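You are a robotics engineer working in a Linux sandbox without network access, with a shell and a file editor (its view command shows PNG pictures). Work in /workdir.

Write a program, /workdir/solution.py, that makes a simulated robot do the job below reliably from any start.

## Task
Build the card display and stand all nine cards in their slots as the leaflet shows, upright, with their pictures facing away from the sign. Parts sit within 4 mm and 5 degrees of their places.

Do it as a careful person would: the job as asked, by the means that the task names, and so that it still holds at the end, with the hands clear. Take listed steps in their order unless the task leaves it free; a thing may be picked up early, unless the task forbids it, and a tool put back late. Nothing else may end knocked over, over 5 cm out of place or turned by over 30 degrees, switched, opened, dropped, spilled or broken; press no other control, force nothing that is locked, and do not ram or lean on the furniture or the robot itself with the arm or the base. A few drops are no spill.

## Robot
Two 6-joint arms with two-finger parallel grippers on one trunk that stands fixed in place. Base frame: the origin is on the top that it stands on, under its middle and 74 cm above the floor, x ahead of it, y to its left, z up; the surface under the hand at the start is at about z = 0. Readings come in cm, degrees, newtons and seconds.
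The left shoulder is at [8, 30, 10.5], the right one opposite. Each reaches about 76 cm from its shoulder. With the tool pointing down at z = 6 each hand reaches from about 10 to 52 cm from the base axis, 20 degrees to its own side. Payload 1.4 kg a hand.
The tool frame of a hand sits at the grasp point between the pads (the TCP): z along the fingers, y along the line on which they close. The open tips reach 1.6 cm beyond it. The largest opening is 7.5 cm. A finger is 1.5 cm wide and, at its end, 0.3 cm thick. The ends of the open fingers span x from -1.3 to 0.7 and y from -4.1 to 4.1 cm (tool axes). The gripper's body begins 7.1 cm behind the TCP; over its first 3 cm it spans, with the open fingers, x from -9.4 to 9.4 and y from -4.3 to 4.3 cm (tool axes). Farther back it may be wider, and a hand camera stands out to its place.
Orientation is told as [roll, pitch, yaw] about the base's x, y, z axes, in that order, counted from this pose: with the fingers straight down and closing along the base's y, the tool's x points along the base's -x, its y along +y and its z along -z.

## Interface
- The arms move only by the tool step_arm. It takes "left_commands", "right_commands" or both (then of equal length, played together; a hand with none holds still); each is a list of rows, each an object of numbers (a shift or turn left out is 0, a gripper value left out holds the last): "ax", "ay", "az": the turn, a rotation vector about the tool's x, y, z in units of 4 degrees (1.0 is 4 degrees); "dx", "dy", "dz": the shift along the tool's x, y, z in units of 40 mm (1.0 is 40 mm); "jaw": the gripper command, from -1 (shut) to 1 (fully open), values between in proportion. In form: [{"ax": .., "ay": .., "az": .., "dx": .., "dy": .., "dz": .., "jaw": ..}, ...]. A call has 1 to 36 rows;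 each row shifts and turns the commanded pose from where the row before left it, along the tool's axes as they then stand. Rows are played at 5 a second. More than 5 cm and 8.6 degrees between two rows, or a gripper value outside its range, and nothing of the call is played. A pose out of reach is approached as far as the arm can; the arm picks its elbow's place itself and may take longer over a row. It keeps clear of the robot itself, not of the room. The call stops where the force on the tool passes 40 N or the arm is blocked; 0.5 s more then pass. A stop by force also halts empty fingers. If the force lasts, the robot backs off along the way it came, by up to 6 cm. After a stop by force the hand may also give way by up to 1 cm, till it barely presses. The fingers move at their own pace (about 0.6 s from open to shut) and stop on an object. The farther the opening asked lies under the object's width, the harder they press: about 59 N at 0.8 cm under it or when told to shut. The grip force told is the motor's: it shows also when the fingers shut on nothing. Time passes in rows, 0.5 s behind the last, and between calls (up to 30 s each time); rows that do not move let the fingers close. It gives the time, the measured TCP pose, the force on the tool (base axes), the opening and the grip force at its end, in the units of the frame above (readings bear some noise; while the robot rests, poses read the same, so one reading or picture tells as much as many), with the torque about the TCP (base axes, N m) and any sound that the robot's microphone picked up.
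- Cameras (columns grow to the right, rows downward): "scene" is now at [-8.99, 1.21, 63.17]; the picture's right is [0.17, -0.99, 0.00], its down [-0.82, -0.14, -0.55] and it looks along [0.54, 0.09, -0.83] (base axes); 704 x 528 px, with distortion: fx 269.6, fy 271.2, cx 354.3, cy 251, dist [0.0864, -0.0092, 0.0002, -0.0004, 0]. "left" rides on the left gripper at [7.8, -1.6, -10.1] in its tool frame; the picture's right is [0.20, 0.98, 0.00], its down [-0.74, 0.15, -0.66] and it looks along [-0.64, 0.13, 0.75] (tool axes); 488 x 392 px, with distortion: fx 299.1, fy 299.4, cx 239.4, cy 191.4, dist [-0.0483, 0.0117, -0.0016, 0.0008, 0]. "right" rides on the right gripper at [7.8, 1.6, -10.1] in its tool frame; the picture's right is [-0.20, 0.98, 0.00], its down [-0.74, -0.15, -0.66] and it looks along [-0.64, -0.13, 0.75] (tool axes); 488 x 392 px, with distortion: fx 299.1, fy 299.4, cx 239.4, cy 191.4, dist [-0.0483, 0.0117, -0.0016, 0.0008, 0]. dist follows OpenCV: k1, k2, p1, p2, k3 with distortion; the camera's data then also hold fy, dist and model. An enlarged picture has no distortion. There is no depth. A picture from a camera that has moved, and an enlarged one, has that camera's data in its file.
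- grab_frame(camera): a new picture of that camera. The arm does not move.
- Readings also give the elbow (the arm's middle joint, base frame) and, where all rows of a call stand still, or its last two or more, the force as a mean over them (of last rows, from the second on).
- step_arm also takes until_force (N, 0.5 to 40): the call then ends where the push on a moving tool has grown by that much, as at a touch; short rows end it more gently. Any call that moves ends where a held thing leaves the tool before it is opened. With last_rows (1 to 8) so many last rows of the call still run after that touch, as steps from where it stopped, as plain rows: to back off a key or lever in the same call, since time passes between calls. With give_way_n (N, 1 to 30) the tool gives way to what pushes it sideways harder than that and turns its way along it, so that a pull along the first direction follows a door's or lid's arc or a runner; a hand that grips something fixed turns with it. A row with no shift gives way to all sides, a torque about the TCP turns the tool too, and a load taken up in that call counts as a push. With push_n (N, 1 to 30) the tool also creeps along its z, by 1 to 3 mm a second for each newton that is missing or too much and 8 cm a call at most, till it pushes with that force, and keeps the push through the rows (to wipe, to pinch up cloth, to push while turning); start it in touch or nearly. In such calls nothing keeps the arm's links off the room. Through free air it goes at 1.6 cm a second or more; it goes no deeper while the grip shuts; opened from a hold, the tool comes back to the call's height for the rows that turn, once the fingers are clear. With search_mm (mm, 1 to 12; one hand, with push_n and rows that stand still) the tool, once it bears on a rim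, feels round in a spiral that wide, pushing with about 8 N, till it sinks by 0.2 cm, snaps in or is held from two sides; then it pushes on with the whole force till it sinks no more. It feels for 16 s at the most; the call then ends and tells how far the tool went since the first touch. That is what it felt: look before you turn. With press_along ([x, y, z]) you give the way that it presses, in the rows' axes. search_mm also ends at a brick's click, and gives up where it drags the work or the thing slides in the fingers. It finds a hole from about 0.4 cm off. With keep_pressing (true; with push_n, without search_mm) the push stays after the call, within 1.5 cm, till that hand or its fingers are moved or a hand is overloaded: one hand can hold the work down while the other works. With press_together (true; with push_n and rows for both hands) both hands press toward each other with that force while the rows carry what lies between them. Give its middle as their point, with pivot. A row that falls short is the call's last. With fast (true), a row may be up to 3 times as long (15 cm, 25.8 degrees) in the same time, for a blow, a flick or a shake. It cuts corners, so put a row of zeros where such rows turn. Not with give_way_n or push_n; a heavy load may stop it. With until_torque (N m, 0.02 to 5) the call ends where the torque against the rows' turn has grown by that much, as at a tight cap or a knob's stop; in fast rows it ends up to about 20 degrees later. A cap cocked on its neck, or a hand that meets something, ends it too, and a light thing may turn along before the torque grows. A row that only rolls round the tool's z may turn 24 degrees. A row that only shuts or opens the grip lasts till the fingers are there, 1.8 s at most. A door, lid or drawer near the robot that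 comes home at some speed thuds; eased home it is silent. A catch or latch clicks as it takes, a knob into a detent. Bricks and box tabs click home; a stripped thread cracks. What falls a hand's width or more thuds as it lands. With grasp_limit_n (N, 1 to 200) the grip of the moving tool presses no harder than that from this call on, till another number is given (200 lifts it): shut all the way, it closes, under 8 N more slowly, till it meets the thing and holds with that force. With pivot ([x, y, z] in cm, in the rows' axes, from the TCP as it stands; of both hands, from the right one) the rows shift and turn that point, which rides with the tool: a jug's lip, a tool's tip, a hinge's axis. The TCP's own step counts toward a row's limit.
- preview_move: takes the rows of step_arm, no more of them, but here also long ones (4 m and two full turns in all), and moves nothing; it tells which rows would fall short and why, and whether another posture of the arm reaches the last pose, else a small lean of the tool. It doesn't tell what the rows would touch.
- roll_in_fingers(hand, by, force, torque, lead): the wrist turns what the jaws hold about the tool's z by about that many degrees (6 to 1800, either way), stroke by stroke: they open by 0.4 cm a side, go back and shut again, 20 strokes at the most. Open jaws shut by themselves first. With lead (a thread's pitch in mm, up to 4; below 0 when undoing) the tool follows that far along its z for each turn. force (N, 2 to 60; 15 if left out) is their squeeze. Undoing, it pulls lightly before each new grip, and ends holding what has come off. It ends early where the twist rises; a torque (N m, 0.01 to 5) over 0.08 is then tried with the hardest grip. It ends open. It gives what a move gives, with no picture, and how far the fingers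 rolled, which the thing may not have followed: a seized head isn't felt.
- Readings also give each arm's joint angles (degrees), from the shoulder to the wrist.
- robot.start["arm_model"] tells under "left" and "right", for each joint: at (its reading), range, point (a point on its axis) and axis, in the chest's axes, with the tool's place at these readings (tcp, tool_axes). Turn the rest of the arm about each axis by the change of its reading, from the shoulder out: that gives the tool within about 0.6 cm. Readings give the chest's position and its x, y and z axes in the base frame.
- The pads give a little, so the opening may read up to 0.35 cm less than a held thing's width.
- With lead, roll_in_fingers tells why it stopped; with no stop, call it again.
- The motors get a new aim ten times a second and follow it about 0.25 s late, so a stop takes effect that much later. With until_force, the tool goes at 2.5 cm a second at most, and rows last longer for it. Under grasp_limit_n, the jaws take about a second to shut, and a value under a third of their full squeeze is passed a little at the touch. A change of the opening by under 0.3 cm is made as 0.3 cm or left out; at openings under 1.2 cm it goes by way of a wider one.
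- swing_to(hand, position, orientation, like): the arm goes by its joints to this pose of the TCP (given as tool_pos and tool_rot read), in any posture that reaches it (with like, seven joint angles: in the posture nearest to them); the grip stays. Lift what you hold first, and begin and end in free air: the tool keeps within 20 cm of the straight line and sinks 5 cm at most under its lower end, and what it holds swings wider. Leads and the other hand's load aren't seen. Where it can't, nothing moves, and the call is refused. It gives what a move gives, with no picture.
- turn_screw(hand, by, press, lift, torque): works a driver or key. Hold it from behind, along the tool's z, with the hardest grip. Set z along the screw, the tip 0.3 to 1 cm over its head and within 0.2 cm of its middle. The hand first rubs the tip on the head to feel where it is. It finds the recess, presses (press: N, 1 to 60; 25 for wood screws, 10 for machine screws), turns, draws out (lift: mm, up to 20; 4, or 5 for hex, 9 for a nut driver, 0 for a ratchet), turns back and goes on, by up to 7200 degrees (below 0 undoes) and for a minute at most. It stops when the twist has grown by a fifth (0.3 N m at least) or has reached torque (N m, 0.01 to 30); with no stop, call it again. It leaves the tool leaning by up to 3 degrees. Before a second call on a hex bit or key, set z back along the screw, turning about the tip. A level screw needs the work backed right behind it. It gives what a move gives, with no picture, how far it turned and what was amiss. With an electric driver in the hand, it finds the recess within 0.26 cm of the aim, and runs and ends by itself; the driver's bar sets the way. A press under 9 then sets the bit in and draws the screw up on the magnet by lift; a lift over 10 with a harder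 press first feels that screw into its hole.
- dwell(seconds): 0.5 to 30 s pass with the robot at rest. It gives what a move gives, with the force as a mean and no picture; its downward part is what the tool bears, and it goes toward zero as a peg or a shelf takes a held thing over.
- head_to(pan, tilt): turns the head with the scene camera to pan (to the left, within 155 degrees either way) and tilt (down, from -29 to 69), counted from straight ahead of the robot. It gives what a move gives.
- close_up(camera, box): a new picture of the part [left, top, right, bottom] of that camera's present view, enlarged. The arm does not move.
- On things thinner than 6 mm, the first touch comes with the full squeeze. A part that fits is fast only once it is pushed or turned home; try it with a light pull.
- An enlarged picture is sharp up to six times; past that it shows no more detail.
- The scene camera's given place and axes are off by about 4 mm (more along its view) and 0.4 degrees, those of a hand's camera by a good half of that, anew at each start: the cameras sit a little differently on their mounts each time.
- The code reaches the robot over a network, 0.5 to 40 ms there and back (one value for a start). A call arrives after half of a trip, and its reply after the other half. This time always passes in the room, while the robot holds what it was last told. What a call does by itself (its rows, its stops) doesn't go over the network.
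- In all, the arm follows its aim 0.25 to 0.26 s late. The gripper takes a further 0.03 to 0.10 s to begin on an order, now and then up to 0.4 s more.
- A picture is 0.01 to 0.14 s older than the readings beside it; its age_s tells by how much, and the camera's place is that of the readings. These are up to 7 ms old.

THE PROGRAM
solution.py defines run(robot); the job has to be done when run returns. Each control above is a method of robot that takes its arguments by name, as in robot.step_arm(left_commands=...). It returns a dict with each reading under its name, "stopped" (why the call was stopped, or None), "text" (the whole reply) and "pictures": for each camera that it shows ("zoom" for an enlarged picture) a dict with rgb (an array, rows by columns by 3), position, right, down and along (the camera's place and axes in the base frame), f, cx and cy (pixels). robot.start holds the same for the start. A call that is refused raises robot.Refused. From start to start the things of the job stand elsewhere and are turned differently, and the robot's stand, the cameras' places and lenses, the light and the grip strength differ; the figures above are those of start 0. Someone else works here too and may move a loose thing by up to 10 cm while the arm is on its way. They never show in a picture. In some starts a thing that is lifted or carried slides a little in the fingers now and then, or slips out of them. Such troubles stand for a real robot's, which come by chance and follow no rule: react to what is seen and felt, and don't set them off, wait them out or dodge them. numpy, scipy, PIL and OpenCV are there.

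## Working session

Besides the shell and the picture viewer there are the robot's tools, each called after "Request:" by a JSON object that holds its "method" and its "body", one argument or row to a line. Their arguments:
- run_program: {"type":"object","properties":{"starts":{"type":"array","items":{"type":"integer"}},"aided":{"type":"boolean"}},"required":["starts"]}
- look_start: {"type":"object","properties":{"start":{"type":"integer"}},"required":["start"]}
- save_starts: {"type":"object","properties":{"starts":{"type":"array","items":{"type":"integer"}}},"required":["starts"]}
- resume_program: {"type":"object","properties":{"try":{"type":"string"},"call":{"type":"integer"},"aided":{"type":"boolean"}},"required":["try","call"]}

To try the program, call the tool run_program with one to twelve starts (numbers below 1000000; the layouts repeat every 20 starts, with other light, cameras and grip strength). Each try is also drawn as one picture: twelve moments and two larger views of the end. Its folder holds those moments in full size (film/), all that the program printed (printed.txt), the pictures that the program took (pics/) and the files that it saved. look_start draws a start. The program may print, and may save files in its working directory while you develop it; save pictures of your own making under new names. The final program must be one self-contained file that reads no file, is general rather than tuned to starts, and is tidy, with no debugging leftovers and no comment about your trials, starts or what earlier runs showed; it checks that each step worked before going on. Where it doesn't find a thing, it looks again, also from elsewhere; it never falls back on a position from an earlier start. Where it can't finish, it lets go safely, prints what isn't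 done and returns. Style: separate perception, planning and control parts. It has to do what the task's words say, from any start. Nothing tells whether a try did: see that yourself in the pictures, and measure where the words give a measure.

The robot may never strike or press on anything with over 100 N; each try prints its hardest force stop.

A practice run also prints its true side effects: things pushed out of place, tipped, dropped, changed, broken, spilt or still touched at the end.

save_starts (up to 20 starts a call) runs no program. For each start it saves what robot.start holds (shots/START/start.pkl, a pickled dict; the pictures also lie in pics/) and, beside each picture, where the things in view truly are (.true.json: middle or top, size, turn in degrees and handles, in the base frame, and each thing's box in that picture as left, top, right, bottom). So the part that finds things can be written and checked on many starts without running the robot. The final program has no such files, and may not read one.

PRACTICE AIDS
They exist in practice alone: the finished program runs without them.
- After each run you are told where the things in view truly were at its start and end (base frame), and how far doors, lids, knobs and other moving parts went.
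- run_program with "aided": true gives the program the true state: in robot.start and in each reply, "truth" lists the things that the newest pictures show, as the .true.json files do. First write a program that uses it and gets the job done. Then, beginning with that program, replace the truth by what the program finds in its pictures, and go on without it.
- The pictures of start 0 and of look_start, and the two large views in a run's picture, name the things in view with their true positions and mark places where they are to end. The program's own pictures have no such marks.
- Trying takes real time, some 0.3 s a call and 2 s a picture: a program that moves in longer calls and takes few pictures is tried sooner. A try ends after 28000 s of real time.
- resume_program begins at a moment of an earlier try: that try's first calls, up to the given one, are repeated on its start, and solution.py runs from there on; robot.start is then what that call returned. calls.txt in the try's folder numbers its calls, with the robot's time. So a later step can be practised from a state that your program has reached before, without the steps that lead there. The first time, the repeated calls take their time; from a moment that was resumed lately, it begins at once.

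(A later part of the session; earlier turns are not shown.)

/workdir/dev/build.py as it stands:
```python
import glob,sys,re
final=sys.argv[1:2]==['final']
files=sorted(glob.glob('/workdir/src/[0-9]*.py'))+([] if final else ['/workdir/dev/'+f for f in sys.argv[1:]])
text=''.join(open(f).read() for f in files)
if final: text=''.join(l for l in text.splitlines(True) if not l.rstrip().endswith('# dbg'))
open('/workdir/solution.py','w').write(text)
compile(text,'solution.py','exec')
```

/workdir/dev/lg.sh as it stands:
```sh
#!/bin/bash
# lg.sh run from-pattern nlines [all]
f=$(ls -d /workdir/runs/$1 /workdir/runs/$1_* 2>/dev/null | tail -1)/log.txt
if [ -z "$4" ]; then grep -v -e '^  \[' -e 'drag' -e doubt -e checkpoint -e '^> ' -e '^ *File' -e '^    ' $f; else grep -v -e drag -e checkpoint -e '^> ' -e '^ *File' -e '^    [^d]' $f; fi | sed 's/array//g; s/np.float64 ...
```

```bash
cd /workdir; cat src/70_task.py src/75_hands.py src/80_job.py
```

```text
# ======================================================================================
# The task
# ======================================================================================

RAISED = np.array([0.0, -15.0, 80.0, 40.0, 90.0, 0.0])       # well above everything on the table
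PARKED = RAISED - (25, 0, 0, 0, 0, 0)
TALLEST = 27.0
NUDGED = spread(0, 2.0, 0.7, 0)
SLIPPED = np.array([1.2 * DEG, 7 * DEG, 1.2 * DEG, 0.8, 0.08, 0.8])      # doubts about a held part that does not fit
UNSEEN = np.array([3 * DEG, 1.2 * DEG, 0.6 * DEG, 0.1, 0.06, 0.3])       # how a card may have moved in its slot
EXAMINED = np.array([0.5 * DEG, 1 * DEG, 1.5 * DEG, 0.12, 0.1, 0.15])    # how exactly a placed part is measured
SEEN = 0.5                # this share of its edges shows that a thing is there
SCAN_POINTS = sorted(itertools.product((45, 65, 25), (-12, -42, 18)), key=lambda p: abs(p[0] - 45) + abs(p[1] + 12))


class Bench:
    """The things on the table, and the looking that keeps them known."""

    def __init__(self, robot):
        self.world = world = World(robot.start)
        self.driver = Driver(robot, world)
        self.left, self.right = world.arms["left"], world.arms["right"]
        self.random = np.random.default_rng(0)
        self.base, self.white_tray, self.green_tray, self.leaflet = self.fixtures = [
            world.add(name, None, np.eye(4), np.zeros(6), shape)
            for name, shape in (("base", base_shape()), ("white tray", white_tray_shape()),
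                                ("green tray", green_tray_shape()), ("leaflet", leaflet_shape()))]
        for root in self.fixtures:
            root.known = False
        held, lying = spread(0.5, 0.4, 0.04, 0.02), spread(0.05, 0.5, 0.15, 0.02)
        self.sides = [world.add("side", self.white_tray, pose((*place, TRAY_FLOOR)), held, side_shape())
                      for place in SIDE_HOLDERS]
        self.posts = [world.add("post", self.white_tray, pose((*place, TRAY_FLOOR)), held, post_shape())
                      for place in POST_HOLDERS]
        self.cards = [world.add(paint + " card", self.white_tray, pose((*place, CARD_HOLDER_FLOOR)), held, card_shape(paint))
                      for place, paint in zip(CARD_HOLDERS, PACKED_CARDS)]
        for parts, depth in ((self.sides, HOLDER_TOP - TRAY_FLOOR), (self.posts, POST_HOLDER_TOP - TRAY_FLOOR),
                             (self.cards, HOLDER_TOP - CARD_HOLDER_FLOOR)):
            for part in parts:
                part.depth = depth
        self.shelves = [world.add("shelf", self.green_tray, pose((0, y, TRAY_FLOOR)), lying, shelf_shape())
                        for y in SHELF_PLACES]
        self.sign = world.add("sign", self.green_tray, pose((0, SIGN_PLACE, TRAY_FLOOR)), lying, sign_shape())
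        self.matches = {}       # for each thing, the share of its edges that was found when it was last in view

    def other(self, arm):
        return self.left if arm is self.right else self.right

    def go(self, arm, posture, opening=None):
        """Take the arm to a posture, round everything; the other arm makes way if it has to."""
        self.make_way(arm, posture[None], opening)
        if not self.travel(arm, posture, opening, 150):
            if not self.other(arm).held():
                self.park(self.other(arm))
            if not self.travel(arm, posture, opening, 700):
                raise Trouble(f"the {arm.hand} arm finds no way")

    def travel(self, arm, posture, opening, tries):
        """Go by a wide way or else, slowly, by a narrow one. Tells whether there was one."""
        for gap, most_tries, speed in ((WIDE_GAP, 60, 1.0), (NARROW_GAP, tries, 0.6)):
            router = Router(Room(self.world, arm), max(arm.opening, opening or 0), gap, self.random)
            way = router.route(arm.joints, posture, most_tries)
            if way is not None:
                if gap<2 or len(way)>4: say('    way',gap,len(way))  # dbg
                self.driver.follow(arm, way[1:], speed * (0.7 if arm.held() else 1.0), opening)
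                return True
        return False

    def make_way(self, arm, postures, opening=None):
        alone, together = (Room(self.world, arm, other_arm=both).gaps(postures, opening or arm.opening, arm.load())
                           for both in (False, True))
        if np.any(together < np.minimum(alone, 1.5) - 0.01) and not self.other(arm).held():
            self.park(self.other(arm))

    def park(self, arm):
        if np.abs(arm.joints - PARKED).max() > 3:
            if not self.travel(arm, PARKED, None, 700):
                raise Trouble(f"the {arm.hand} arm finds no way out")
            self.driver.anchor(arm)

    def look(self, arm, box=None):
        """Take a picture, and fit all that is known to it."""
        view = View(self.world, arm, self.driver.picture(arm, box))
        world, shaky = self.world, [thing for thing in self.world.things() if self.world.shaky(thing)]
        fits = {root: fit_view(world, view, [thing for thing in world.family(root) if thing not in shaky])
                for root in world.roots() if root is not self.leaflet}
        for root, fit in fits.items():
            if not fit.good and fit.total > 60 and root.parent is None:
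                fits[root] = best_fit(world, view, root, [root.local], NUDGED, 0.7) or fit
            elif not fit.good and fit.total > 30 and root.parent:
                fits[root] = best_fit(world, view, root, [root.local], SLIPPED, 0.65) or fit
            self.matches.update(fits[root].matches)
        for thing in shaky:
            fit = fits[thing.parent].good and best_fit(world, view, thing, [thing.local], np.zeros(6), 0.65)
            if fit:
                fits[thing] = fit
                self.matches.update(fit.matches)
        return view, fits

    def look_from_above(self, arm, point):
        options = viewpoints(Room(self.world, arm), np.r_[point, 2.0], (32, 55), self.random, 40, TALLEST)
        if not len(options):
            return None
        back = unit((arm.true_tool(options) @ arm.camera.local)[:, :3, 3] - np.r_[point, 2.0])
        self.go(arm, options[np.argmax(back[:, 2] - 0.002 * np.linalg.norm((options - arm.joints) * LEVERS, axis=1)
                                       + self.random.uniform(0, 0.15, len(options)))])
        return self.look(arm)[0]

    def survey(self):
        """Raise the arms, then find the base, the trays and the leaflet from high above."""
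        for arm in self.world.arms.values():
            self.driver.follow(arm, [RAISED])
            self.driver.anchor(arm)
        for arm in (self.right, self.left, self.right):
            for point in SCAN_POINTS:
                view = self.look_from_above(arm, point)
                for root in self.fixtures:
                    if view and not root.known and (root is self.base or self.base.known):
                        locate(self.world, view, root)
                if all(root.known for root in self.fixtures):
                    return
            self.park(arm)
        raise Trouble("not found: " + ", ".join(root.name for root in self.fixtures if not root.known))

    def look_for(self, arm, point, matter, distances, things=None, ceiling=0.0):
        """Go where a picture tells most about what matters, and take it."""
        options = viewpoints(Room(self.world, arm), point, distances, self.random, 14, ceiling)
        gains = [gain_of_view(self.world, arm, option, things or self.world.things(), matter)
                 - 0.002 * np.linalg.norm((option - arm.joints) * LEVERS) for option in options]
        if gains:
            self.go(arm, options[np.argmax(gains)])
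            return self.look(arm)[0]
        return None

    def calibrate(self, arm, things):
        """Learn the errors of the arm's readings from pictures of these things out of many postures."""
        every = np.eye(len(self.world.covariance))
        matter = np.vstack([every[arm.zeros.unknowns] / 0.05,
                            every[arm.mount.unknowns] / spread(0.03, 0.03, 0.03, 0.03)[:, None],
                            every[arm.camera.unknowns] / spread(0.03, 0.03, 0.02, 0.02)[:, None]])
        for count, thing in enumerate(things):
            self.look_for(arm, thing.pose()[:3, 3], matter, (18, 50), ceiling=(TALLEST, 22, 14, 8)[min(count, 3)])

    def measure(self, matter, things, details, observers, most=4, fresh=False):
        """Take pictures until the errors that matter (a function that gives their rows) are each known to within one.

        The details are sets of points that are worth enlarging. Only the observers may move for a better view;
        for a fresh look they must.
        """
        used = set()
        for _ in range(most):
            rows = matter()
            say('    doubt %.2f'%self.world.doubt_of(rows))  # dbg
            if self.world.doubt_of(rows) < 1 and not fresh:
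                return True
            stands = [(arm, arm.joints, 0.0) for arm in self.world.arms.values() if not fresh]
            for arm in observers:
                stands += [(arm, posture, 0.25 + 0.002 * np.linalg.norm((posture - arm.joints) * LEVERS)) for posture in
                           viewpoints(Room(self.world, arm), np.vstack(details).mean(0), (16, 42), self.random, 8)]
            options = [(gain_of_view(self.world, arm, posture, things, rows, points) - cost, arm, posture, number)
                       for arm, posture, cost in stands for number, points in enumerate(details)
                       if (arm, number) not in used or cost]
            gain, arm, posture, number = max(options, key=lambda option: option[0], default=(0, None, None, 0))
            if arm is None or (gain < 0.08 and not fresh):
                break
            fresh = False
            if np.abs(posture - arm.joints).max() > 0.1:
                self.go(arm, posture)
                used = {each for each in used if each[0] is not arm}
            used.add((arm, number))
            self.look(arm, Sight(arm, details[number]).box)
        return self.world.doubt_of(matter()) < 1

    def free_arms(self, point):
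        """The arms that hold nothing, the nearer first."""
        return sorted((arm for arm in self.world.arms.values() if not arm.held()),
                      key=lambda arm: np.linalg.norm(arm.chain.foot - point))

    def look_at(self, thing, distances):
        """Take a picture that tells well where a thing is."""
        middle = transform(thing.pose(), thing.shape.skin).mean(0)
        rows = np.eye(len(self.world.covariance))[thing.unknowns] / spread(0.2, 0.2, 0.03, 0.03)[:, None]
        self.matches.pop(thing, None)
        for arm in self.free_arms(middle):
            view = self.look_for(arm, middle, rows, distances, [thing], 8.0)
            if view:
                return view
        return None

    def confirm(self, thing, guesses=(), deviations=NUDGED):
        """Make sure by a new picture that a thing is where it is thought to be, or at a guess, or else find it."""
        for _ in range(2):
            view = self.look_at(thing, (22, 50))
            if view and (len(guesses) or self.matches.get(thing, 0) < SEEN):
                fit = best_fit(self.world, view, thing, [thing.local, *guesses], deviations)
                self.matches[thing] = fit.matches.get(thing, 0) if fit else 0
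            if self.matches.get(thing, 0) > SEEN:
                return
        self.find(thing)

    def study(self, part):
        """Measure a part that has been found anew, and tell by its details which way round it is."""
        merits = np.zeros(len(part.shape.twins))
        for _ in range(3):
            view = self.look_at(part, (18, 38))
            merits += twin_merits(self.world, view, part) if view else 0
            say('  study',part.name,merits)  # dbg
        if merits.argmax():
            self.world.relabel(part, part.shape.twins[merits.argmax()])
            self.look_at(part, (18, 38))

    def find(self, thing):
        """Search for a thing that is not where it was, and for what it stood on."""
        last, root = thing.pose()[:3, 3], thing.lineage()[-1]
        self.matches.pop(thing, None)
        for point in [last[:2]] * 3 + SCAN_POINTS:
            for arm in self.free_arms(np.r_[point, 0]):
                view = self.look_from_above(arm, point)
                if view and root in self.fixtures and self.matches.get(root, 0) < SEEN:
                    fit = locate(self.world, view, root)
                    self.matches.update(fit.matches if fit else {})
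                if self.matches.get(thing, 0) > SEEN:
                    return
                if view and thing not in self.fixtures and locate_part(self.world, view, thing, point):
                    self.study(thing)
                    say('found',thing.name,thing.pose()[:3,3],thing.pose()[2,:3],thing.depth,'was',last,self.matches.get(thing))  # dbg
                    if self.matches.get(thing, 0) > SEEN:
                        return
        raise Trouble(f"the {thing.name} is not to be found")

    def examine(self, parts):
        """Measure afresh how these parts stand on the base."""
        middles = [part.pose() @ pose(part.shape.middle) for part in parts]
        for part in parts:
            self.world.loosen(part, UNSEEN * (1 if part in self.cards else 0.4))
            self.matches.pop(part, None)

        def errors():
            return np.vstack([self.world.errors(part, self.base, middle, EXAMINED) for part, middle in zip(parts, middles)])

        points = np.vstack([transform(part.pose(), part.shape.skin) for part in parts])
        for _ in range(2):
            self.measure(errors, self.world.family(self.base), [points], self.free_arms(points.mean(0)), fresh=True)
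            if all(self.matches.get(part, 0) > SEEN for part in parts):
                return
        for part in parts:
            if self.matches.get(part, 0) < SEEN:
                self.confirm(part, [part.local], 2 * UNSEEN)


IN_HAND = np.array([0.7 * DEG, 2.0 * DEG, 0.7 * DEG, 0.25, 0.04, 0.25])      # doubts about a held part, in the tool's axes
SLIDING = np.array([0, 3.5 * DEG, 0, 0.4, 0, 0.4])                           # how it may slide between the pads
GRIP_LEEWAY = np.array([1.5 * DEG, 2 * DEG, 1.5 * DEG, 0.25, 0.15, 0.25])
WALL_LEEWAY = np.array([2 * DEG, 2 * DEG, 1.5 * DEG, 0.4, 0.08, 0.2])
SEATED = spread(1.0, 0.4, 0.06, 0.25)                                         # doubts about a part in its place
PUSH_DOWN = np.r_[0, 0, 0, -Z]
SOFT_GRIP, FULL_GRIP = 2, 200
PUSH_OPENING, PAST_UPRIGHT = 1.0, 0.12      # a card that is pushed this far past its slot's middle stays up
GIVE = 25.0         # a pressing arm bends by a cm for so many newtons without its readings showing it


def around(point, size):
    return point + size * np.array(list(itertools.product((-1, 1), repeat=3)))


def grips_something(arm, width):
    """Whether the shut fingers are as far apart as a thing of this width leaves them."""
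    return max(width - 0.45, 0.07) < arm.opening < width + 0.25
< truncated lines 271-484 >
...ransform(inverse(aim_for(place, self.bench.base)) @ part.pose(), place.ends)[:, 2]

    def measure_against(self, arm, place, tolerances, fresh=False):
        """Look until it is known to within these tolerances how the held part stands to its place."""
        part, bench = arm.held(), self.bench
        mouth = aim_for(place, bench.base) @ pose(place.depth * Z)
        supports = [support.part if support else bench.base for support in place.supports]

        def errors():
            return np.vstack([self.world.errors(part, bench.base, mouth, tolerances)[:3]]
                             + [self.world.errors(part, support, mouth @ pose(end), tolerances)[3:] / np.sqrt(2)
                                for end, support in zip(place.ends, supports)])

        ends = transform(mouth, place.ends)
        details = [np.vstack([around(end, 2.5) for end in ends] + [around(mouth[:3, 3] + 5 * Z, 2.5)])]
        details += [around(end, 3.0) for end in ends if np.linalg.norm(place.ends[0]) > 5]
        bench.measure(errors, [part] + self.world.family(bench.base), details, [bench.other(arm)], fresh=fresh)

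    def feel_in(self, arm, place):
        """Set the part down on its mouth, here and there, until it goes in."""
        over, misses, drift = place.depth + MOUTH_GAP, [], np.zeros(3)
        for attempt in range(12):
            self.driver.glide(arm, self.line_to(arm, self.tool_over(arm, place, over), 0.4))
            if attempt % 3 == 0:
                if attempt:
                    self.sees_held(arm, 0.5)
                    self.world.loosen(self.bench.base, 0.1 * NUDGED)
                self.measure_against(arm, place, 0.3 * place.tolerances, fresh=attempt > 0)
            aim = next_aim([self.aside(arm, place, read)[:2] for read in misses], place.tolerances[3:5])
            mouth = aim_for(place, self.bench.base) @ pose(place.depth * Z)
            settled = self.driver.settle(arm, self.tool_over(arm, place, over, np.r_[aim, 0] - drift), mouth, 0.45 * place.tolerances)
            start = self.aside(arm, place, arm.read)
            say('  lined up',place.name,attempt,settled,'aim',aim,*off_of(self,arm.held(),place))  # dbg
            if not self.sink(arm, place, 4.0):
                drift += (self.aside(arm, place, arm.read) - start - drift) / min(attempt + 1.3, 2.5)
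                misses.append(arm.read)
            elif self.press_home(arm, place):
                return
            self.relax(arm)
        raise Trouble(f"the {place.name} does not go in")

    def lower(self, arm, way, force):
        """Straight down by this much, and then press with this force."""
        tools = shifted(arm.true_tool(arm.joints), np.outer(np.linspace(0, way, 2 + int(way / 0.2))[1:], -Z))
        postures = arm.solve(tools)
        self.driver.glide(arm, np.vstack([postures, postures[-1:]]), force * PUSH_DOWN)

    def sink(self, arm, place, force):
        """Lower the part bit by bit while it follows, pressing with this force at most. Tells whether it has entered."""
        part, way, push = arm.held(), MOUTH_GAP + 0.15, 0.0
        for _ in range(14):
            before = self.heights(part, place).mean()
            self.lower(arm, way, push)
            height = self.heights(part, place).mean()
            say('   sink',push,*off_of(self,part,place),self.heights(part,place))  # dbg
            if before - height > 0.15 + push / GIVE:
                way, push = np.clip(height + 0.2, 0.3, 0.6), 0.0
            elif not push:
                way, push = 0.1, force
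            else:
                break
        return self.heights(part, place).max() < place.depth - place.grab

    def press_home(self, arm, place):
        """Press the part down, ever harder until a picture shows that it is home or that it has missed its place."""
        part = arm.held()
        for force in (0.0, 10.0, 18.0):
            if force:
                self.sink(arm, place, force)
            self.relax(arm)
            self.world.loosen(self.bench.base, 0.05 * NUDGED)
            self.sees_held(arm, 0.3)
            self.measure_against(arm, place, np.array([1, 1, 1, 1, 1, 0.12]))
            heights = self.heights(part, place)
            say('   seen',*off_of(self,part,place),heights)  # dbg
            if heights.min() < 0.18 and heights.mean() < 0.27:
                return True
            if heights.max() > place.depth - 0.3:
                break
        return False

    def rake(self, arm, part, way, lies):
        """Swing a shelf closer with the fingertips behind it, and see where it has gone."""
        start = part.local  # dbg
        tool = self.approach(arm, part, inverse(part.pose()) @ way[0], Z, 0.0, GRIP_LEEWAY)
        way = tool @ inverse(way[0]) @ way
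        self.driver.glide(arm, arm.solve(np.concatenate([way, way[-3:-2]])), PUSH_DOWN)
        self.withdraw(arm, Z, 3.0)
        part.local = lies[-1]
        self.bench.confirm(part, lies[:-3:5], spread(0, 3.0, 0.8, 0))
        say('  raked',flat_row(start)/[1,1,DEG],flat_row(part.local)/[1,1,DEG],flat_row(lies[-1])/[1,1,DEG])  # dbg

    def slide_base(self, arm, grip, way):
        """Pinch a wall of the base and drag it along the way, pressing as hard as its friction asks."""
        base, driver = self.bench.base, self.driver
        tool = self.approach(arm, base, grip, Z, WALL_OPENING, WALL_LEEWAY, WALL_DEPTH + 0.4)
        self.lower(arm, WALL_DEPTH + 0.4, 0.0)
        say('  wall',(inverse(tool)@arm.tool.pose())[:3,3])  # dbg
        if (arm.tool.pose() - tool)[2, 3] < 0.4 and self.close(arm, WALL_WIDTH):
            grip = inverse(base.pose()) @ arm.tool.pose()
            self.bench.make_way(arm, arm.solve(way @ grip), WALL_OPENING)
            driver.drag(arm, np.concatenate([way, way[-1:]]) @ grip, inverse(grip))
            self.relax(arm)
            self.relax(arm)
            base.local = flat_poses(flat_row(arm.tool.pose() @ inverse(grip)))
            self.world.doubt(base, spread(0.03, 3.0, 0.7, 0.03))
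            for tray in self.bench.fixtures[1:3]:
                if footprint_gaps(way, base.shape, [tray]).min() < 2.0:
                    self.world.loosen(tray, spread(0, 1.5, 0.5, 0))
        driver.set_fingers(arm, WALL_OPENING)
        self.withdraw(arm, Z)


MOST_SHIFT, MOST_TURN = 0.4, 5 * DEG      # how well a part has to sit
LOOKS_LOWER = 0.1     # a seated part is measured this much too low
AWKWARD = -3.2        # the merit of a way below which a shelf is first raked closer


class Job:
    """The leaflet's steps."""

    def __init__(self, bench):
        self.bench, self.world, self.driver, self.hands = bench, bench.world, bench.driver, Hands(bench)
        self.planner = TransferPlanner(bench.world, bench.random)
        self.steps = leaflet_steps()
        self.places = [place for step in self.steps for place in step]

    def get_to_know(self):
        bench = self.bench
        base, white, green, _ = bench.fixtures
        bench.survey()
        bench.calibrate(bench.right, (base, green, base, white, base, green, base, base))
        bench.park(bench.right)
        bench.calibrate(bench.left, (base, base, white, base, green, white, base, base))
        bench.park(bench.left)

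    def set_base(self):
        """Slide the base to where the right arm reaches all of its places."""
        bench = self.bench
        for _ in range(10):
            way, gain = base_way(self.world, bench.base, bench.right, bench.random)
            say('base at',flat_row(way[0])/[1,1,DEG],'to',flat_row(way[-1])/[1,1,DEG],gain)  # dbg
            if gain < 1.2:
                return
            self.hands.slide_base(*wall_stroke(self.world, bench.base, way))
            for thing in bench.fixtures[:3]:
                if self.world.doubt_of(np.eye(len(self.world.covariance))[thing.unknowns][3:]) > 0.2:
                    bench.confirm(thing)

    def spare_parts(self, place):
        """The parts that may go in a place: the one that has been handled, or else the nearest."""
        used = [other.part for other in self.places]
        parts = [thing for thing in self.world.frames if thing.name == place.kind and thing not in used]
        parts.sort(key=lambda part: np.linalg.norm(part.pose()[:3, 3] - self.bench.right.chain.foot))
        held = [part for part in parts if part.parent in self.world.tools()]
        return held or [part for part in parts if part.homes][:1] or parts[:1 if place.kind == "shelf" else 2]

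    def plan(self, place):
        """The merit of the best way to fill a place, the legs of that way, and the part to use."""
        goal = aim_for(place, self.bench.base)
        options = [(*self.planner.plan(part, goal, place.depth), part) for part in self.spare_parts(place)]
        for m,l,p in options: say('plan',place.name,'%.2f'%m,[(l.arm.hand,l.grip[:3,3],l.grip[:3,2]) for l in l or []])  # dbg
        return max(options, key=lambda option: option[0])

    def fill(self, place):
        merit, legs, part = self.plan(place)
        for _ in range(3):
            if place.kind == "shelf" and merit < AWKWARD and part.parent is None:
                way, lies = rake_stroke(self.world, self.bench.right, part, self.bench.random)
                if way is not None:
                    self.hands.rake(self.bench.right, part, way, lies)
                    merit, legs, part = self.plan(place)
        if not legs:
            raise Trouble(f"there is no way to bring the {place.name}")
        leg = legs[0]
        try:
            if not leg.arm.held():
                self.hands.take(part, leg)
            for giver, leg in zip(legs, legs[1:]):
                self.hands.hand_over(giver.arm, leg)
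            self.hands.put_in(leg.arm, place)
        except Trouble as trouble:
            if not isinstance(trouble, Astray):
                self.planner.failures.append((part, leg))
            raise

    def offset(self, place):
        """How a part's middle stands to where it belongs. No part sits too low; it only looks so."""
        middle = pose(place.part.shape.middle)
        off = inverse(self.bench.base.pose() @ place.local @ middle) @ place.part.pose() @ middle
        off[2, 3] = max(off[2, 3] + LOOKS_LOWER, 0.0)
        return off

    def fault(self, place):
        """How far a part is from its place, as a share of what the task allows."""
        off = self.offset(place)
        say('  sits',place.name,'%.2f'%self.bench.matches.get(place.part,0),off[:3,3],turn_of(off)/DEG)  # dbg
        return max(np.linalg.norm(off[:3, 3]) / MOST_SHIFT, np.arccos(min(off[2, 2], 1)) / MOST_TURN)

    def only_leans(self, place):
        """Whether a card is well down in its slot, and would be right if it stood upright."""
        off = self.offset(place)
        return (place.part in self.bench.cards and np.hypot(off[0, 3], off[2, 3]) < 0.7 * MOST_SHIFT
                and abs(off[0, 2]) < 0.6 * MOST_TURN and abs(off[1, 3]) < 0.9)

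    def mend(self, place):
        """Push a card upright, or seat a part anew. If that does not work, the place is open again."""
        part, seat, leg = place.part, aim_for(place, self.bench.base), None
        try:
            if self.only_leans(place):
                leg = self.planner.best_leg(part, push_stroke(part, seat), place.depth, top_middle)
                say('straighten',place.name,leg and (leg.arm.hand,leg.grip[:3,3],leg.grip[:3,2]))  # dbg
                if leg:
                    self.hands.straighten(part, leg, place)
                    return
            off = inverse(seat) @ part.pose()
            where = seat @ pose(off[:3, 3], turn_of(off) * (0.55, 1, 1))
            leg = self.planner.best_leg(part, [where], place.depth) if self.fault(place) < 3 else None
            say('reseat',place.name,leg and (leg.arm.hand,leg.grip[:3,3],leg.grip[:3,2]))  # dbg
            place.part = None
            if leg:
                self.hands.reseat(part, leg, place, where)
        except Trouble as trouble:
            self.planner.failures.append((part, leg))
            self.recover(trouble)

    def complete(self, step, may_lean=False):
        """Fill a step's places until a fresh look shows that its parts sit well. Tells whether any had to be mended."""
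        for attempt in range(6):
            for place in sorted(step, key=lambda place: -place.local[0, 3]):
                if not place.part:
                    self.persist(self.fill, place)
            self.persist(self.bench.examine, [place.part for place in step])
            faulty = [place for place in step
                      if self.fault(place) > 0.78 + 0.04 * attempt and not (may_lean and self.only_leans(place))]
            if not faulty or attempt == 5:
                return attempt > 0
            for place in faulty:
                self.mend(place)

    def recover(self, trouble):
        say('TROUBLE',type(trouble).__name__,trouble)  # dbg
        arms = self.world.arms.values()
        astray = isinstance(trouble, Astray) and trouble.thing.parent not in self.world.tools()
        for arm in arms:
            self.driver.anchor(arm)
        for arm in arms:
            self.hands.check_grip(arm)
        if astray:
            self.bench.confirm(trouble.thing)

    def persist(self, action, *arguments):
        """Do a step, and deal with what goes wrong, until it has worked."""
        for _ in range(5):
            try:
                return action(*arguments)
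            except Trouble as trouble:
                self.recover(trouble)
        return action(*arguments)

    def do(self):
        bench = self.bench
        if not bench.base.known:
            self.get_to_know()
        if not any(place.part for place in self.places):
            self.persist(self.set_base)
        for part in bench.shelves + [bench.sign]:
            if part.parent is bench.green_tray:
                self.world.detach(part)
        for step in self.steps:
            if not all(place.part for place in step):
                self.complete(step, may_lean=True)
        for _ in range(4):
            if not any([self.complete(row) for row in self.steps[-3:]]):
                break

    def finish(self):
        """Lay down whatever is still held, and take the hands clear."""
        for arm in self.world.arms.values():
            try:
                if arm.held():
                    self.hands.put_down(arm)
                self.bench.park(arm)
            except Trouble as trouble:
                print(f"The {arm.hand} arm stays where it is: {trouble}.")

    def undone(self):
        return [place.name for place in self.places if not place.part or self.fault(place) > 1]


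def run(robot):
    job = Job(Bench(robot))
    try:
        job.do()
    except Trouble as trouble:
        print(f"Giving up: {trouble}.")
    job.finish()
    undone = job.undone()
    print(f"Not done: {', '.join(undone)}." if undone else "The display is built and all nine cards stand in it.")
```

```bash
cd /workdir; sed -n 18,240p src/75_hands.py
```

```text
def grips_something(arm, width):
    """Whether the shut fingers are as far apart as a thing of this width leaves them."""
    return max(width - 0.45, 0.07) < arm.opening < width + 0.25


class Hands:
    """Taking, handing over and putting in; each is checked, and raises Trouble if it did not work."""

    def __init__(self, bench):
        self.bench, self.world, self.driver = bench, bench.world, bench.driver

    def station(self, part, leg, where, depth):
        return Station(Room(self.world, leg.arm, [part], other_arm=False), part.shape, where, depth, leg.grips())

    def line_to(self, arm, tool, step=0.5):
        """Postures on the straight line from where the tool is to this pose."""
        goal = arm.solve(tool)
        start = arm.true_tool(arm.joints)
        shares = np.linspace(0, 1, 2 + int(np.linalg.norm(tool[:3, 3] - start[:3, 3]) / step))[1:, None]
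        postures = arm.solve(pose(start[:3, 3] + shares * (tool - start)[:3, 3], shares * turn_of(tool @ inverse(start)))
                             @ shifted(start, -start[:3, 3]))
        if not arm.slack(postures).min() > 0:
            raise Trouble(f"the {arm.hand} arm cannot reach")
        return np.vstack([postures, goal])

    def approach(self, arm, thing, grip, way_out, opening, leeway, pause=0.0):
        """Bring the open fingers round a thing: look from a little way off, then go in straight."""
        bench, planned = self.bench, thing.pose() @ grip
        way = straight_way(Room(self.world, arm, other_arm=False), planned, way_out, 4, 9, opening)
        bench.make_way(arm, way, opening)
        bench.go(arm, way[-1], opening)
        watched = bench.base if thing.parent is bench.base else thing
        bench.matches.pop(watched, None)
        bench.look(arm)
        if bench.matches.get(watched, 1) < SEEN and thing.parent is not bench.other(arm).tool:
            raise Astray(watched)
        observers = [each for each in [bench.other(arm)] if not each.held()]
        bench.measure(lambda: self.world.errors(thing, arm.tool, planned, 0.6 * leeway), self.world.family(thing),
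                      [around(planned[:3, 3], 5)], observers, 2)
        tool = thing.pose() @ grip
        say('  approach',arm.hand,thing.name,'way',len(way),'moved',(inverse(planned)@tool)[:3,3],'match',bench.matches.get(thing))  # dbg
        if np.linalg.norm((tool - planned)[:3, 3]) > 2.0:
            raise Trouble(f"the {thing.name} has moved")
        self.driver.glide(arm, self.line_to(arm, shifted(tool, (len(way) - 1) * 0.45 * way_out), 1.0))
        self.driver.glide(arm, self.line_to(arm, shifted(tool, pause * way_out), 0.6))
        if np.linalg.norm(arm.tool.pose()[:3, 3] - tool[:3, 3] - pause * way_out) > 1.0:
            self.withdraw(arm, way_out)
            raise Trouble(f"something is in the way at the {thing.name}")
        self.driver.settle(arm, shifted(tool, pause * way_out), shifted(tool, pause * way_out), leeway, 6)
        return tool

    def withdraw(self, arm, way_out, least=4.0, most=8.0):
        room = Room(self.world, arm)
        way = straight_way(room, arm.true_tool(arm.joints), way_out, least, most, arm.opening, arm.load())
        self.driver.glide(arm, way)

    def close(self, arm, width):
        self.driver.set_fingers(arm, 0.0, grasp_limit_n=FULL_GRIP)
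        say('  closed',arm.opening,'of',width)  # dbg
        return grips_something(arm, width)

    def relax(self, arm):
        """Stop pressing, so that nothing springs when the fingers open."""
        self.driver.play(arm, [arm.joints + self.driver.lead(arm, arm.joints)] * 2)

    def grasp(self, part, leg, tool, way_out):
        """Close the fingers on a part. The pads bring it into their plane; within that it stays as it was."""
        arm = leg.arm
        tool = self.approach(arm, part, inverse(part.pose()) @ tool, way_out, finger_opening(leg.width), GRIP_LEEWAY)
        off = inverse(arm.tool.pose()) @ tool
        if not self.close(arm, leg.width):
            self.driver.set_fingers(arm, finger_opening(leg.width))
            self.withdraw(arm, way_out)
            raise Astray(part)
        self.world.attach(part, arm.tool, pose(off[:3, 3] * (1, 0, 1), turn_of(off) * Y) @ inverse(leg.grip), np.zeros(6))
        self.world.loosen(part, IN_HAND, inverse(part.local))
        part.width = leg.width

    def sees_held(self, arm, least_looseness):
        """Look how the held part sits in the fingers. Tells whether it was seen there."""
        part, bench = arm.held(), self.bench
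        if not grips_something(arm, part.width):
            raise Astray(part)
        for looseness in (least_looseness, 2.5 * least_looseness):
            self.world.loosen(part, looseness * SLIDING, inverse(part.local))
            bench.matches.pop(part, None)
            before = part.local  # dbg
            bench.look(arm)
            say('  in hand',part.name,bench.matches.get(part),(part.local@inverse(before))[:3,3],turn_of(part.local@inverse(before))/DEG)  # dbg
            if bench.matches.get(part, 1) > SEEN:
                return True
        return False

    def inspect(self, arm):
        if not self.sees_held(arm, 1.0):
            raise Astray(arm.held())

    def take(self, part, leg):
        arm, depth = leg.arm, part.depth
        station = self.station(part, leg, part.pose(), depth)
        part.homes.append((part.pose(), depth))
        self.grasp(part, leg, station.tools[0], station.exits[0])
        self.withdraw(arm, Z, depth + MOUTH_GAP, 8.0)
        self.inspect(arm)

    def check_grip(self, arm):
        """If the held part has slipped out of the fingers, search for it."""
        part = arm.held()
        if part and not self.close(arm, part.width):
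            self.world.detach(part)
            part.known = False
            self.withdraw(arm, Z, 0.0, 6.0)
            self.bench.find(part)

    def put_down(self, arm):
        """Lay the held part on a free spot of the table."""
        part, posture = arm.held(), resting_posture(Room(self.world, arm), self.bench.random)
        if posture is None:
            raise Trouble(f"there is no room to put down the {part.name}")
        self.bench.go(arm, posture)
        self.lower(arm, 0.5, 1.0)
        self.world.detach(part)
        self.driver.set_fingers(arm, finger_opening(part.width))
        self.withdraw(arm, -arm.tool.pose()[:3, 2])

    def hand_over(self, giver, leg):
        part, taker, bench = giver.held(), leg.arm, self.bench
        width = part.width
        bench.go(giver, giver.solve(leg.meeting @ inverse(part.local)))
        self.inspect(giver)
        tool = part.pose() @ leg.grip
        self.grasp(part, leg, tool, -tool[:3, 2])
        self.driver.set_fingers(giver, finger_opening(width))
        self.withdraw(giver, -giver.tool.pose()[:3, 2], 5.0, 9.0)
        self.inspect(taker)
        bench.park(giver)

    def put_in(self, arm, place):
        """Line the held part up over its place, lower it in, press it home and let go."""
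        part, bench = arm.held(), self.bench
        goal = aim_for(place, bench.base)
        station = self.station(part, Leg.of(arm), goal, place.depth)
        if not np.isfinite(station.merits[0]):
            raise Trouble(f"the {place.name} cannot be reached with this grip")
        self.world.relabel(part, inverse(station.tools[0] @ part.local) @ goal)
        part.homes.append((goal, place.depth))
        over = place.depth + MOUTH_GAP
        way = straight_way(Room(self.world, arm, other_arm=False), self.tool_over(arm, place, over), Z, 0, 3,
                           part.width, arm.load())
        bench.make_way(arm, way)
        bench.go(arm, way[-1])
        bench.matches.pop(bench.base, None)
        self.inspect(arm)
        if bench.matches.get(bench.base, 1) < SEEN:
            bench.confirm(bench.base)
        try:
            self.feel_in(arm, place)
        except Trouble:
            self.withdraw(arm, Z, place.depth + 1, place.depth + 4)
            raise
        self.let_go(arm, place, station.exits[0])

    def let_go(self, arm, place, way_out):
        """Leave the held part in its place. The grip is eased and opens by stages, so that the part gets no flick."""
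        part, base = arm.held(), self.bench.base
        self.driver.set_fingers(arm, 0.0, grasp_limit_n=SOFT_GRIP)
        say('  let go',*off_of(self,part,place))  # dbg
        place.part, part.depth = part, place.depth
        self.world.attach(part, base, inverse(base.pose()) @ aim_for(place, base), SEATED)
        for opening in (part.width + 0.2, part.width + 0.5, finger_opening(part.width)):
            self.driver.set_fingers(arm, opening)
        self.withdraw(arm, way_out)

    def reseat(self, part, leg, place, where):
        """Grip a part that sits badly in its place, as if it stood at this pose; press it home and let go."""
        arm = leg.arm
        station = self.station(part, leg, where, place.depth)
        self.grasp(part, leg, station.tools[0], station.exits[0])
        self.world.relabel(part, inverse(station.tools[0] @ inverse(leg.grip)) @ where)
        if self.press_home(arm, place):
            return self.let_go(arm, place, station.exits[0])
        self.withdraw(arm, Z, place.depth + 1, place.depth + 4)

    def straighten(self, card, leg, place):
        """Push the top of a leaning card with one finger, slowly, until the card stands upright on its own edge."""
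        arm, driver, seat = leg.arm, self.driver, aim_for(place, self.bench.base)
        start, end = push_stroke(card, seat)
        way_in, way_out = (self.station(card, leg, where, place.depth).exits[0] for where in (start, end))
        self.approach(arm, card, inverse(card.pose()) @ start @ leg.grip, way_in, finger_opening(leg.width), GRIP_LEEWAY)
        driver.set_fingers(arm, PUSH_OPENING, grasp_limit_n=SOFT_GRIP)
        seat, way = aim_for(place, self.bench.base), -np.sign((inverse(seat) @ start)[1, 3]) * Y
        goal = PAST_UPRIGHT + (arm.opening - CARD_THICKNESS) / 2
        aim = goal - 0.3
        driver.glide(arm, self.line_to(arm, seat @ pose(aim * way) @ leg.grip, 0.15))
        for _ in range(8):
            left = goal - (inverse(seat) @ arm.tool.pose())[:3, 3] @ way
            say('   push',way[1],'left %.2f aim %.2f z %.2f'%(left,aim-goal,(inverse(seat)@arm.tool.pose()@inverse(leg.grip))[2,3]),arm.opening)  # dbg
            if left < 0:
                break
            aim += np.clip(left + 0.04, 0.08, 0.15)
            driver.glide(arm, arm.solve(seat @ pose(aim * way) @ leg.grip)[None])
        self.world.attach(card, self.bench.base, inverse(self.bench.base.pose()) @ seat, SEATED)
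        driver.set_fingers(arm, PUSH_OPENING + 0.6)
        driver.glide(arm, self.line_to(arm, seat @ pose(0.15 * way) @ leg.grip, 0.15))
        driver.set_fingers(arm, finger_opening(leg.width))
        self.withdraw(arm, way_out)

    def tool_over(self, arm, place, height, aside=np.zeros(3)):
        return aim_for(place, self.bench.base) @ flat_poses(aside, height) @ inverse(arm.held().local)

    def aside(self, arm, place, read):
        """The held part's x, y and yaw from its place when the tool's pose reads so."""
        return flat_row(inverse(aim_for(place, self.bench.base)) @ arm.true_tool(arm.posture(read)) @ arm.held().local)

    def heights(self, part, place):
        """How far each end of a part is above its seat."""
        return transform(inverse(aim_for(place, self.bench.base)) @ part.pose(), place.ends)[:, 2]

    def measure_against(self, arm, place, tolerances, fresh=False):
        """Look until it is known to within these tolerances how the held part stands to its place."""
        part, bench = arm.held(), self.bench
        mouth = aim_for(place, bench.base) @ pose(place.depth * Z)
        supports = [support.part if support else bench.base for support in place.supports]
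```

```bash
cd /workdir; dev/lg.sh 044_start21 'straighten' 70 | cut -c1-130; ls runs/044_start21 | head -20; cat dev/x_common.py dev/x_a.py
```

```text
straighten red card ('right', ([0. , 0. , 8.3]), ([0.21, 0. , -0.98]))
 approach right red card way 17 moved [0. 0.01 -0.01] match 0.80
 push 1.0 left 0.50 aim -0.30 z 0.11 0.97
 push 1.0 left 0.32 aim -0.15 z 0.08 0.97
 push 1.0 left 0.13 aim 0.00 z 0.14 0.97
 push 1.0 left -0.10 aim 0.15 z 0.09 0.97
straighten blue card ('right', ([0. , 0. , 8.3]), ([0.31, 0. , -0.95]))
 approach right blue card way 19 moved [-0. 0. 0.] match 0.85
 push 1.0 left 0.37 aim -0.30 z -0.42 0.97
 push 1.0 left 0.10 aim -0.15 z -0.34 0.97
 push 1.0 left -0.04 aim -0.01 z -0.30 0.97
straighten yellow card ('right', ([0. , 0. , 8.3]), ([0.41, 0. , -0.91]))
 approach right yellow card way 19 moved [-0.01 0. 0.01] match 0.83
 push 1.0 left 0.32 aim -0.30 z -0.65 1.09
 push 1.0 left 0.16 aim -0.15 z -0.56 1.09
 push 1.0 left -0.02 aim 0.00 z -0.48 1.09
 sits red card 0.99 [-0.03 0.09 0. ] [-1.79 -0.24 0.07]
 sits blue card 0.94 [0.05 -0.04 0. ] [0.24 0.01 0.04]
 sits yellow card 0.97 [0.05 0.13 0. ] [-1.89 -0.08 0.07]
 sits green card 0.94 [0.17 -0.17 0. ] [0.61 0.23 -0.33]
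 sits pink card 1.00 [0.18 -0.18 0. ] [0.69 0.09 -0.2 ]
 sits purple card 0.99 [-0.01 -0.17 0. ] [0.48 0.17 0.03]
 sits orange card 0.93 [0.15 0.3 0. ] [-5.88 0.71 0.05]
 sits teal card 0.77 [0.07 -0.12 0.02] [0.45 0.03 0.22]
 sits black card 0.65 [-0.04 -0.12 0. ] [0.61 0.12 0.83]
straighten orange card ('right', ([-2.4, 0. , 8.3]), ([0.81, 0. , -0.59]))
 approach right orange card way 20 moved [0. -0.01 -0.04] match 0.64
 push -1.0 left 0.34 aim -0.30 z -0.15 0.97
 push -1.0 left 0.29 aim -0.15 z 0.18 0.97
 push -1.0 left -0.03 aim 0.00 z -0.09 0.97
 sits orange card 0.86 [0.12 -0.17 0.01] [0.28 0.27 0.01]
 sits teal card 0.90 [0.07 -0.12 0. ] [0.39 0.08 0.04]
 sits black card 0.87 [-0.06 -0.14 0. ] [0.44 0.13 0.82]
 sits red card 0.92 [-0.04 0.1 0. ] [-1.77 -0.11 0.11]
 sits blue card 0.95 [0.07 -0.03 0. ] [0.26 -0.12 0.08]
 sits yellow card 0.95 [0.1 0.15 0. ] [-1.96 -0.07 0.14]
 sits green card 0.92 [0.2 -0.17 0. ] [0.41 0.2 -0.24]
 sits pink card 0.99 [0.19 -0.17 0. ] [0.34 0.11 -0.1 ]
 sits purple card 0.97 [0.03 -0.15 0. ] [0.27 0.09 0.29]
 sits orange card 0.95 [0.08 -0.17 0.05] [0.16 0.16 -0.1 ]
 sits teal card 0.70 [0.05 -0.12 0.01] [0.3 0.1 -0.15]
 sits black card 0.75 [-0.08 -0.12 0. ] [0.42 0.2 0.59]
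 sits left side 0.88 [-0. -0. 0.02] [0.32 -0.03 -0.08]
 sits right side 0.92 [-0.01 -0.04 0. ] [0.26 0.06 -0.12]
 sits front shelf 0.95 [-0.01 -0.05 0. ] [-0.18 0.02 0.04]
 sits middle shelf 0.58 [0.05 -0.06 0. ] [-0.01 0.05 -0.29]
 sits back shelf 0.81 [-0.03 -0.11 0.02] [-0. 0.03 -0.04]
 sits left post 0.38 [-0.02 -0.05 0.12] [0.37 -0.05 -0.04]
 sits right post 1.00 [-0.02 -0.07 0.06] [0.29 0.01 0. ]
 sits sign 0.43 [-0.04 -0.08 0. ] [-0.3 0.04 0.18]
 sits red card 0.94 [-0.04 0.1 0. ] [-1.76 -0.11 0.2 ]
 sits blue card 0.95 [0.07 -0.03 0. ] [0.25 0.02 0.12]
 sits yellow card 0.91 [0.1 0.15 0. ] [-1.97 0.05 0.15]
 sits green card 0.95 [0.19 -0.17 0. ] [0.31 0.18 -0.26]
 sits pink card 1.00 [0.19 -0.17 0. ] [0.38 0.14 -0.09]
 sits purple card 0.97 [0.02 -0.16 0. ] [0.29 0.1 0.3 ]
 sits orange card 0.95 [0.08 -0.17 0.05] [0.16 0.16 -0.1 ]
 sits teal card 0.70 [0.05 -0.12 0.01] [0.3 0.1 -0.15]
 sits black card 0.75 [-0.08 -0.12 0. ] [0.42 0.2 0.59]
cpu 47.41 undone []
calls.txt
cp_fill717.pkl
cp_fill769.pkl
cp_fill824.pkl
cp_fill866.pkl
cp_fill906.pkl
cp_fill951.pkl
cp_hand_over740.pkl
cp_hand_over795.pkl
cp_mend1005.pkl
cp_mend1033.pkl
cp_mend974.pkl
cp_mend990.pkl
cp_take686.pkl
cp_take725.pkl
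cp_take777.pkl
cp_take840.pkl
cp_take877.pkl
cp_take918.pkl
film


import pickle, time, os, sys
np.set_printoptions(precision=2, suppress=True, linewidth=220)
_log=open('log.txt','w',buffering=1) if os.path.basename(os.path.dirname(os.getcwd()))=='runs' else sys.stdout
def say(*a): print(*a,file=_log)
def overlay(world,view,things=None,s=1.5):
    im=cv2.resize(np.clip(view.rgb[:,:,::-1],0,255).astype(np.uint8),None,fx=s,fy=s,interpolation=cv2.INTER_CUBIC)
    things=things or world.things()
    if not things: return im
    sm=Samples(world,view,things,4.0)
    if len(sm.rows)==0: return im
    off,st=sm.candidates(2.0);f=(st*(np.abs(off)<1)).max(1)
    for p,k,w in zip(sm.pixels,f,sm.weight):
        cv2.circle(im,tuple(np.rint(((p+.5)*s-.5)*8).astype(int)),6,(0,255,0) if k>.4 else (0,255,255) if k>.2 else (255,0,255) if w>.4 else (255,160,0),-1,cv2.LINE_AA,3)
    return im
def state_of(b):
    w=b.world
    return dict(frames=[(f.name,w.frames.index(f.parent) if f.parent else None,f.local.copy(),f.known) for f in w.frames],cov=w.covariance.copy(),depths=[f.depth for f in w.frames],widths=[f.width for f in w.frames],homes=[list(f.homes) for f in w.frames],places=[w.frames.index(p.part) if p.part else None for p in b.job.places] if hasattr(b,'job') else [],sags={h:(b.driver.sags[a].samples,b.driver.sags[a].weights) for h,a in w.arms.items()},
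                arms={h:(a.read.copy(),a.opening,a.balance.copy(),b.driver.commands[a].copy(),a.given_camera) for h,a in w.arms.items()})
def set_state(b,s):
    w=b.world
    for f,(n,p,l,k) in zip(w.frames,s['frames']): f.name,f.parent,f.local,f.known=n,(None if p is None else w.frames[p]),l,k
    w.covariance=s['cov'].copy()
    for f,d in zip(w.frames,s.get('depths',[])): f.depth=d
    for f,d in zip(w.frames,s.get('widths',[])): f.width=d
    for f,d in zip(w.frames,s.get('homes',[])): f.homes=d
    if hasattr(b,'job'):
        for p,k in zip(b.job.places,s.get('places',[])): p.part=None if k is None else w.frames[k]
    for h,v in s.get('sags',{}).items(): g=b.driver.sags[w.arms[h]]; g.samples,g.weights=v
    for h,a in w.arms.items(): a.read,a.opening,a.balance,b.driver.commands[a],a.given_camera=s['arms'][h]
class Counted:
    def __init__(s,robot): s._r,s.n,s.start,s.Refused=robot,0,robot.start,robot.Refused
    def __getattr__(s,name):
        def call(**k):
            r=getattr(s._r,name)(**k); s.n+=1; return r
        return call
_look=Bench.look
def look(self,arm,*a,**k):
    os.makedirs('looks',exist_ok=True)
    pic=self.driver.picture; keep={}
    def picture(*a,**k):
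        p=pic(*a,**k); keep['p']=p; keep['s']=state_of(self); return p
    self.driver.picture=picture
    r=_look(self,arm,*a,**k); self.driver.picture=pic
    n=self.driver.robot.n
    p=dict(keep['p']); p['rgb']=cv2.imencode('.png',p['rgb'])[1]
    s1=state_of(self); s1['cov']=None; keep['s']['cov']=keep['s']['cov'].astype(np.float32)
    pickle.dump((arm.hand,keep['s'],s1,p),open('looks/%03d.pkl'%n,'wb'))
    say('  [%d] look'%n,arm.hand,'z%.1f'%(r[0].focal[0]/arm.lens.focal[0]),' '.join('%s %d/%.2f%s'%(g.name,f.total,f.overall,'' if f.good else 'X') for g,f in r[1].items() if f.total>5))
    return r
Bench.look=look
def checkpoint(b,name):
    b.driver.set_fingers(b.right,None)
    pickle.dump((b.driver.robot.n,state_of(b)),open('cp_%s.pkl'%name,'wb')); say('checkpoint',name,b.driver.robot.n)
def begin(robot,resume=None):
    robot=Counted(robot)
    if resume:
        run,name=resume
        robot.start=pickle.load(open(f'/workdir/runs/{run}/start.pkl','rb'))
    pickle.dump(robot.start,open('start.pkl','wb'))
    b=Bench(robot); b.job=Job(b)
    if resume:
        robot.n,s=pickle.load(open(f'/workdir/runs/{run}/cp_{name}.pkl','rb')); set_state(b,s)
    return b
def report(b):
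    say([(g.name,g.local[:2,3],round(yaw_of(g.local)/DEG,1)) for g in b.fixtures])
    for a in b.world.arms.values(): say(a.hand,a.zeros.local,a.mount.local[:3,3]-a.chain.foot,turn_of(a.mount.local)/DEG,(inverse(a.given_camera)@a.camera.local)[:3,3],np.sqrt(np.diag(b.world.covariance))[a.camera.unknowns][3:])
def off_of(h,part,place):
    o=inverse(aim_for(place,h.bench.base))@part.pose(); return o[:3,3],np.round(turn_of(o)/DEG,1)
def which(robot,pattern):
    """(run, checkpoint) whose saved readings match robot.start."""
    import glob
    q=np.r_[robot.start['right_tool_pos'],robot.start['left_tool_pos']]; best=(1e9,None)
    for f in glob.glob('/workdir/runs/%s/cp_*.pkl'%pattern):
        run=f.split('/')[-2]; s=pickle.load(open(f,'rb'))[1]
        if s['arms']['left'][0].shape!=(4,4): continue
        e=np.abs(q-np.concatenate([s['arms'][h][0][:3,3] for h in ('right','left')])).max()-1e-5*int(run[:3])
        best=min(best,(e,(run,os.path.basename(f)[3:-4])))
    say('resume',best); return best[1]
def _after(cls,name):
    f=getattr(cls,name)
    def g(self,*a,**k):
        say('>',name,'t=%.0f'%time.process_time()); r=f(self,*a,**k); b=self.bench
        if isinstance(b.driver.robot,Counted): checkpoint(b,'%s%d'%(name,b.driver.robot.n+1))
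        return r
    setattr(cls,name,g)
for _c,_n in ((Hands,'take'),(Hands,'hand_over'),(Job,'fill'),(Job,'mend'),(Job,'set_base'),(Job,'get_to_know')): _after(_c,_n)
_play=Driver.play; PLAYS=[]
def play(self,arm,commands,*a,**k):
    q0,c0=arm.joints.copy(),self.commands[arm].copy()
    try: return _play(self,arm,commands,*a,**k)
    finally:
        if isinstance(self.robot,Counted):
            h=arm.held(); f=sys._getframe(1)
            pickle.dump(dict(n=self.robot.n,hand=arm.hand,by=f.f_code.co_name+'<'+f.f_back.f_code.co_name,q0=q0,c0=c0,q=arm.joints.copy(),c=np.array(commands)[-8:],held=h and h.name,sag=self.sags[arm].at(arm.joints),lead=self.lead(arm,arm.joints),force=LAST.get(arm.hand+'_contact_force'),torque=LAST.get(arm.hand+'_torque'),ja=LAST.get(arm.hand+'_joint angles'),text=LAST.get('text')),open('plays.pkl','ab'))
Driver.play=play
_note=Driver.note; LAST={}
def note(self,reply): LAST.update({k:v for k,v in reply.items() if k!='pictures'}); return _note(self,reply)
Driver.note=note


def run(robot):
    import traceback
    b=begin(robot,which(robot,'[0-9]*') if robot.start['clock']>0 else None); j=b.job
    try: j.do()
    except Exception: say(traceback.format_exc()); print(traceback.format_exc()[-300:])
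    j.finish()
    u=j.undone(); say('cpu',time.process_time(),'undone',u); print('undone',len(u),u[:1])
```

```bash
cd /workdir/dev; python3 build.py x_common.py x_a.py; tail -8 ../solution.py; df -h /workdir | tail -1; du -sh /workdir/runs
```

```text
def run(robot):
    import traceback
    b=begin(robot,which(robot,'[0-9]*') if robot.start['clock']>0 else None); j=b.job
    try: j.do()
    except Exception: say(traceback.format_exc()); print(traceback.format_exc()[-300:])
    j.finish()
    u=j.undone(); say('cpu',time.process_time(),'undone',u); print('undone',len(u),u[:1])
/dev/vda        252G  4.7G   77G   6% /
3.2G	/workdir/runs
```

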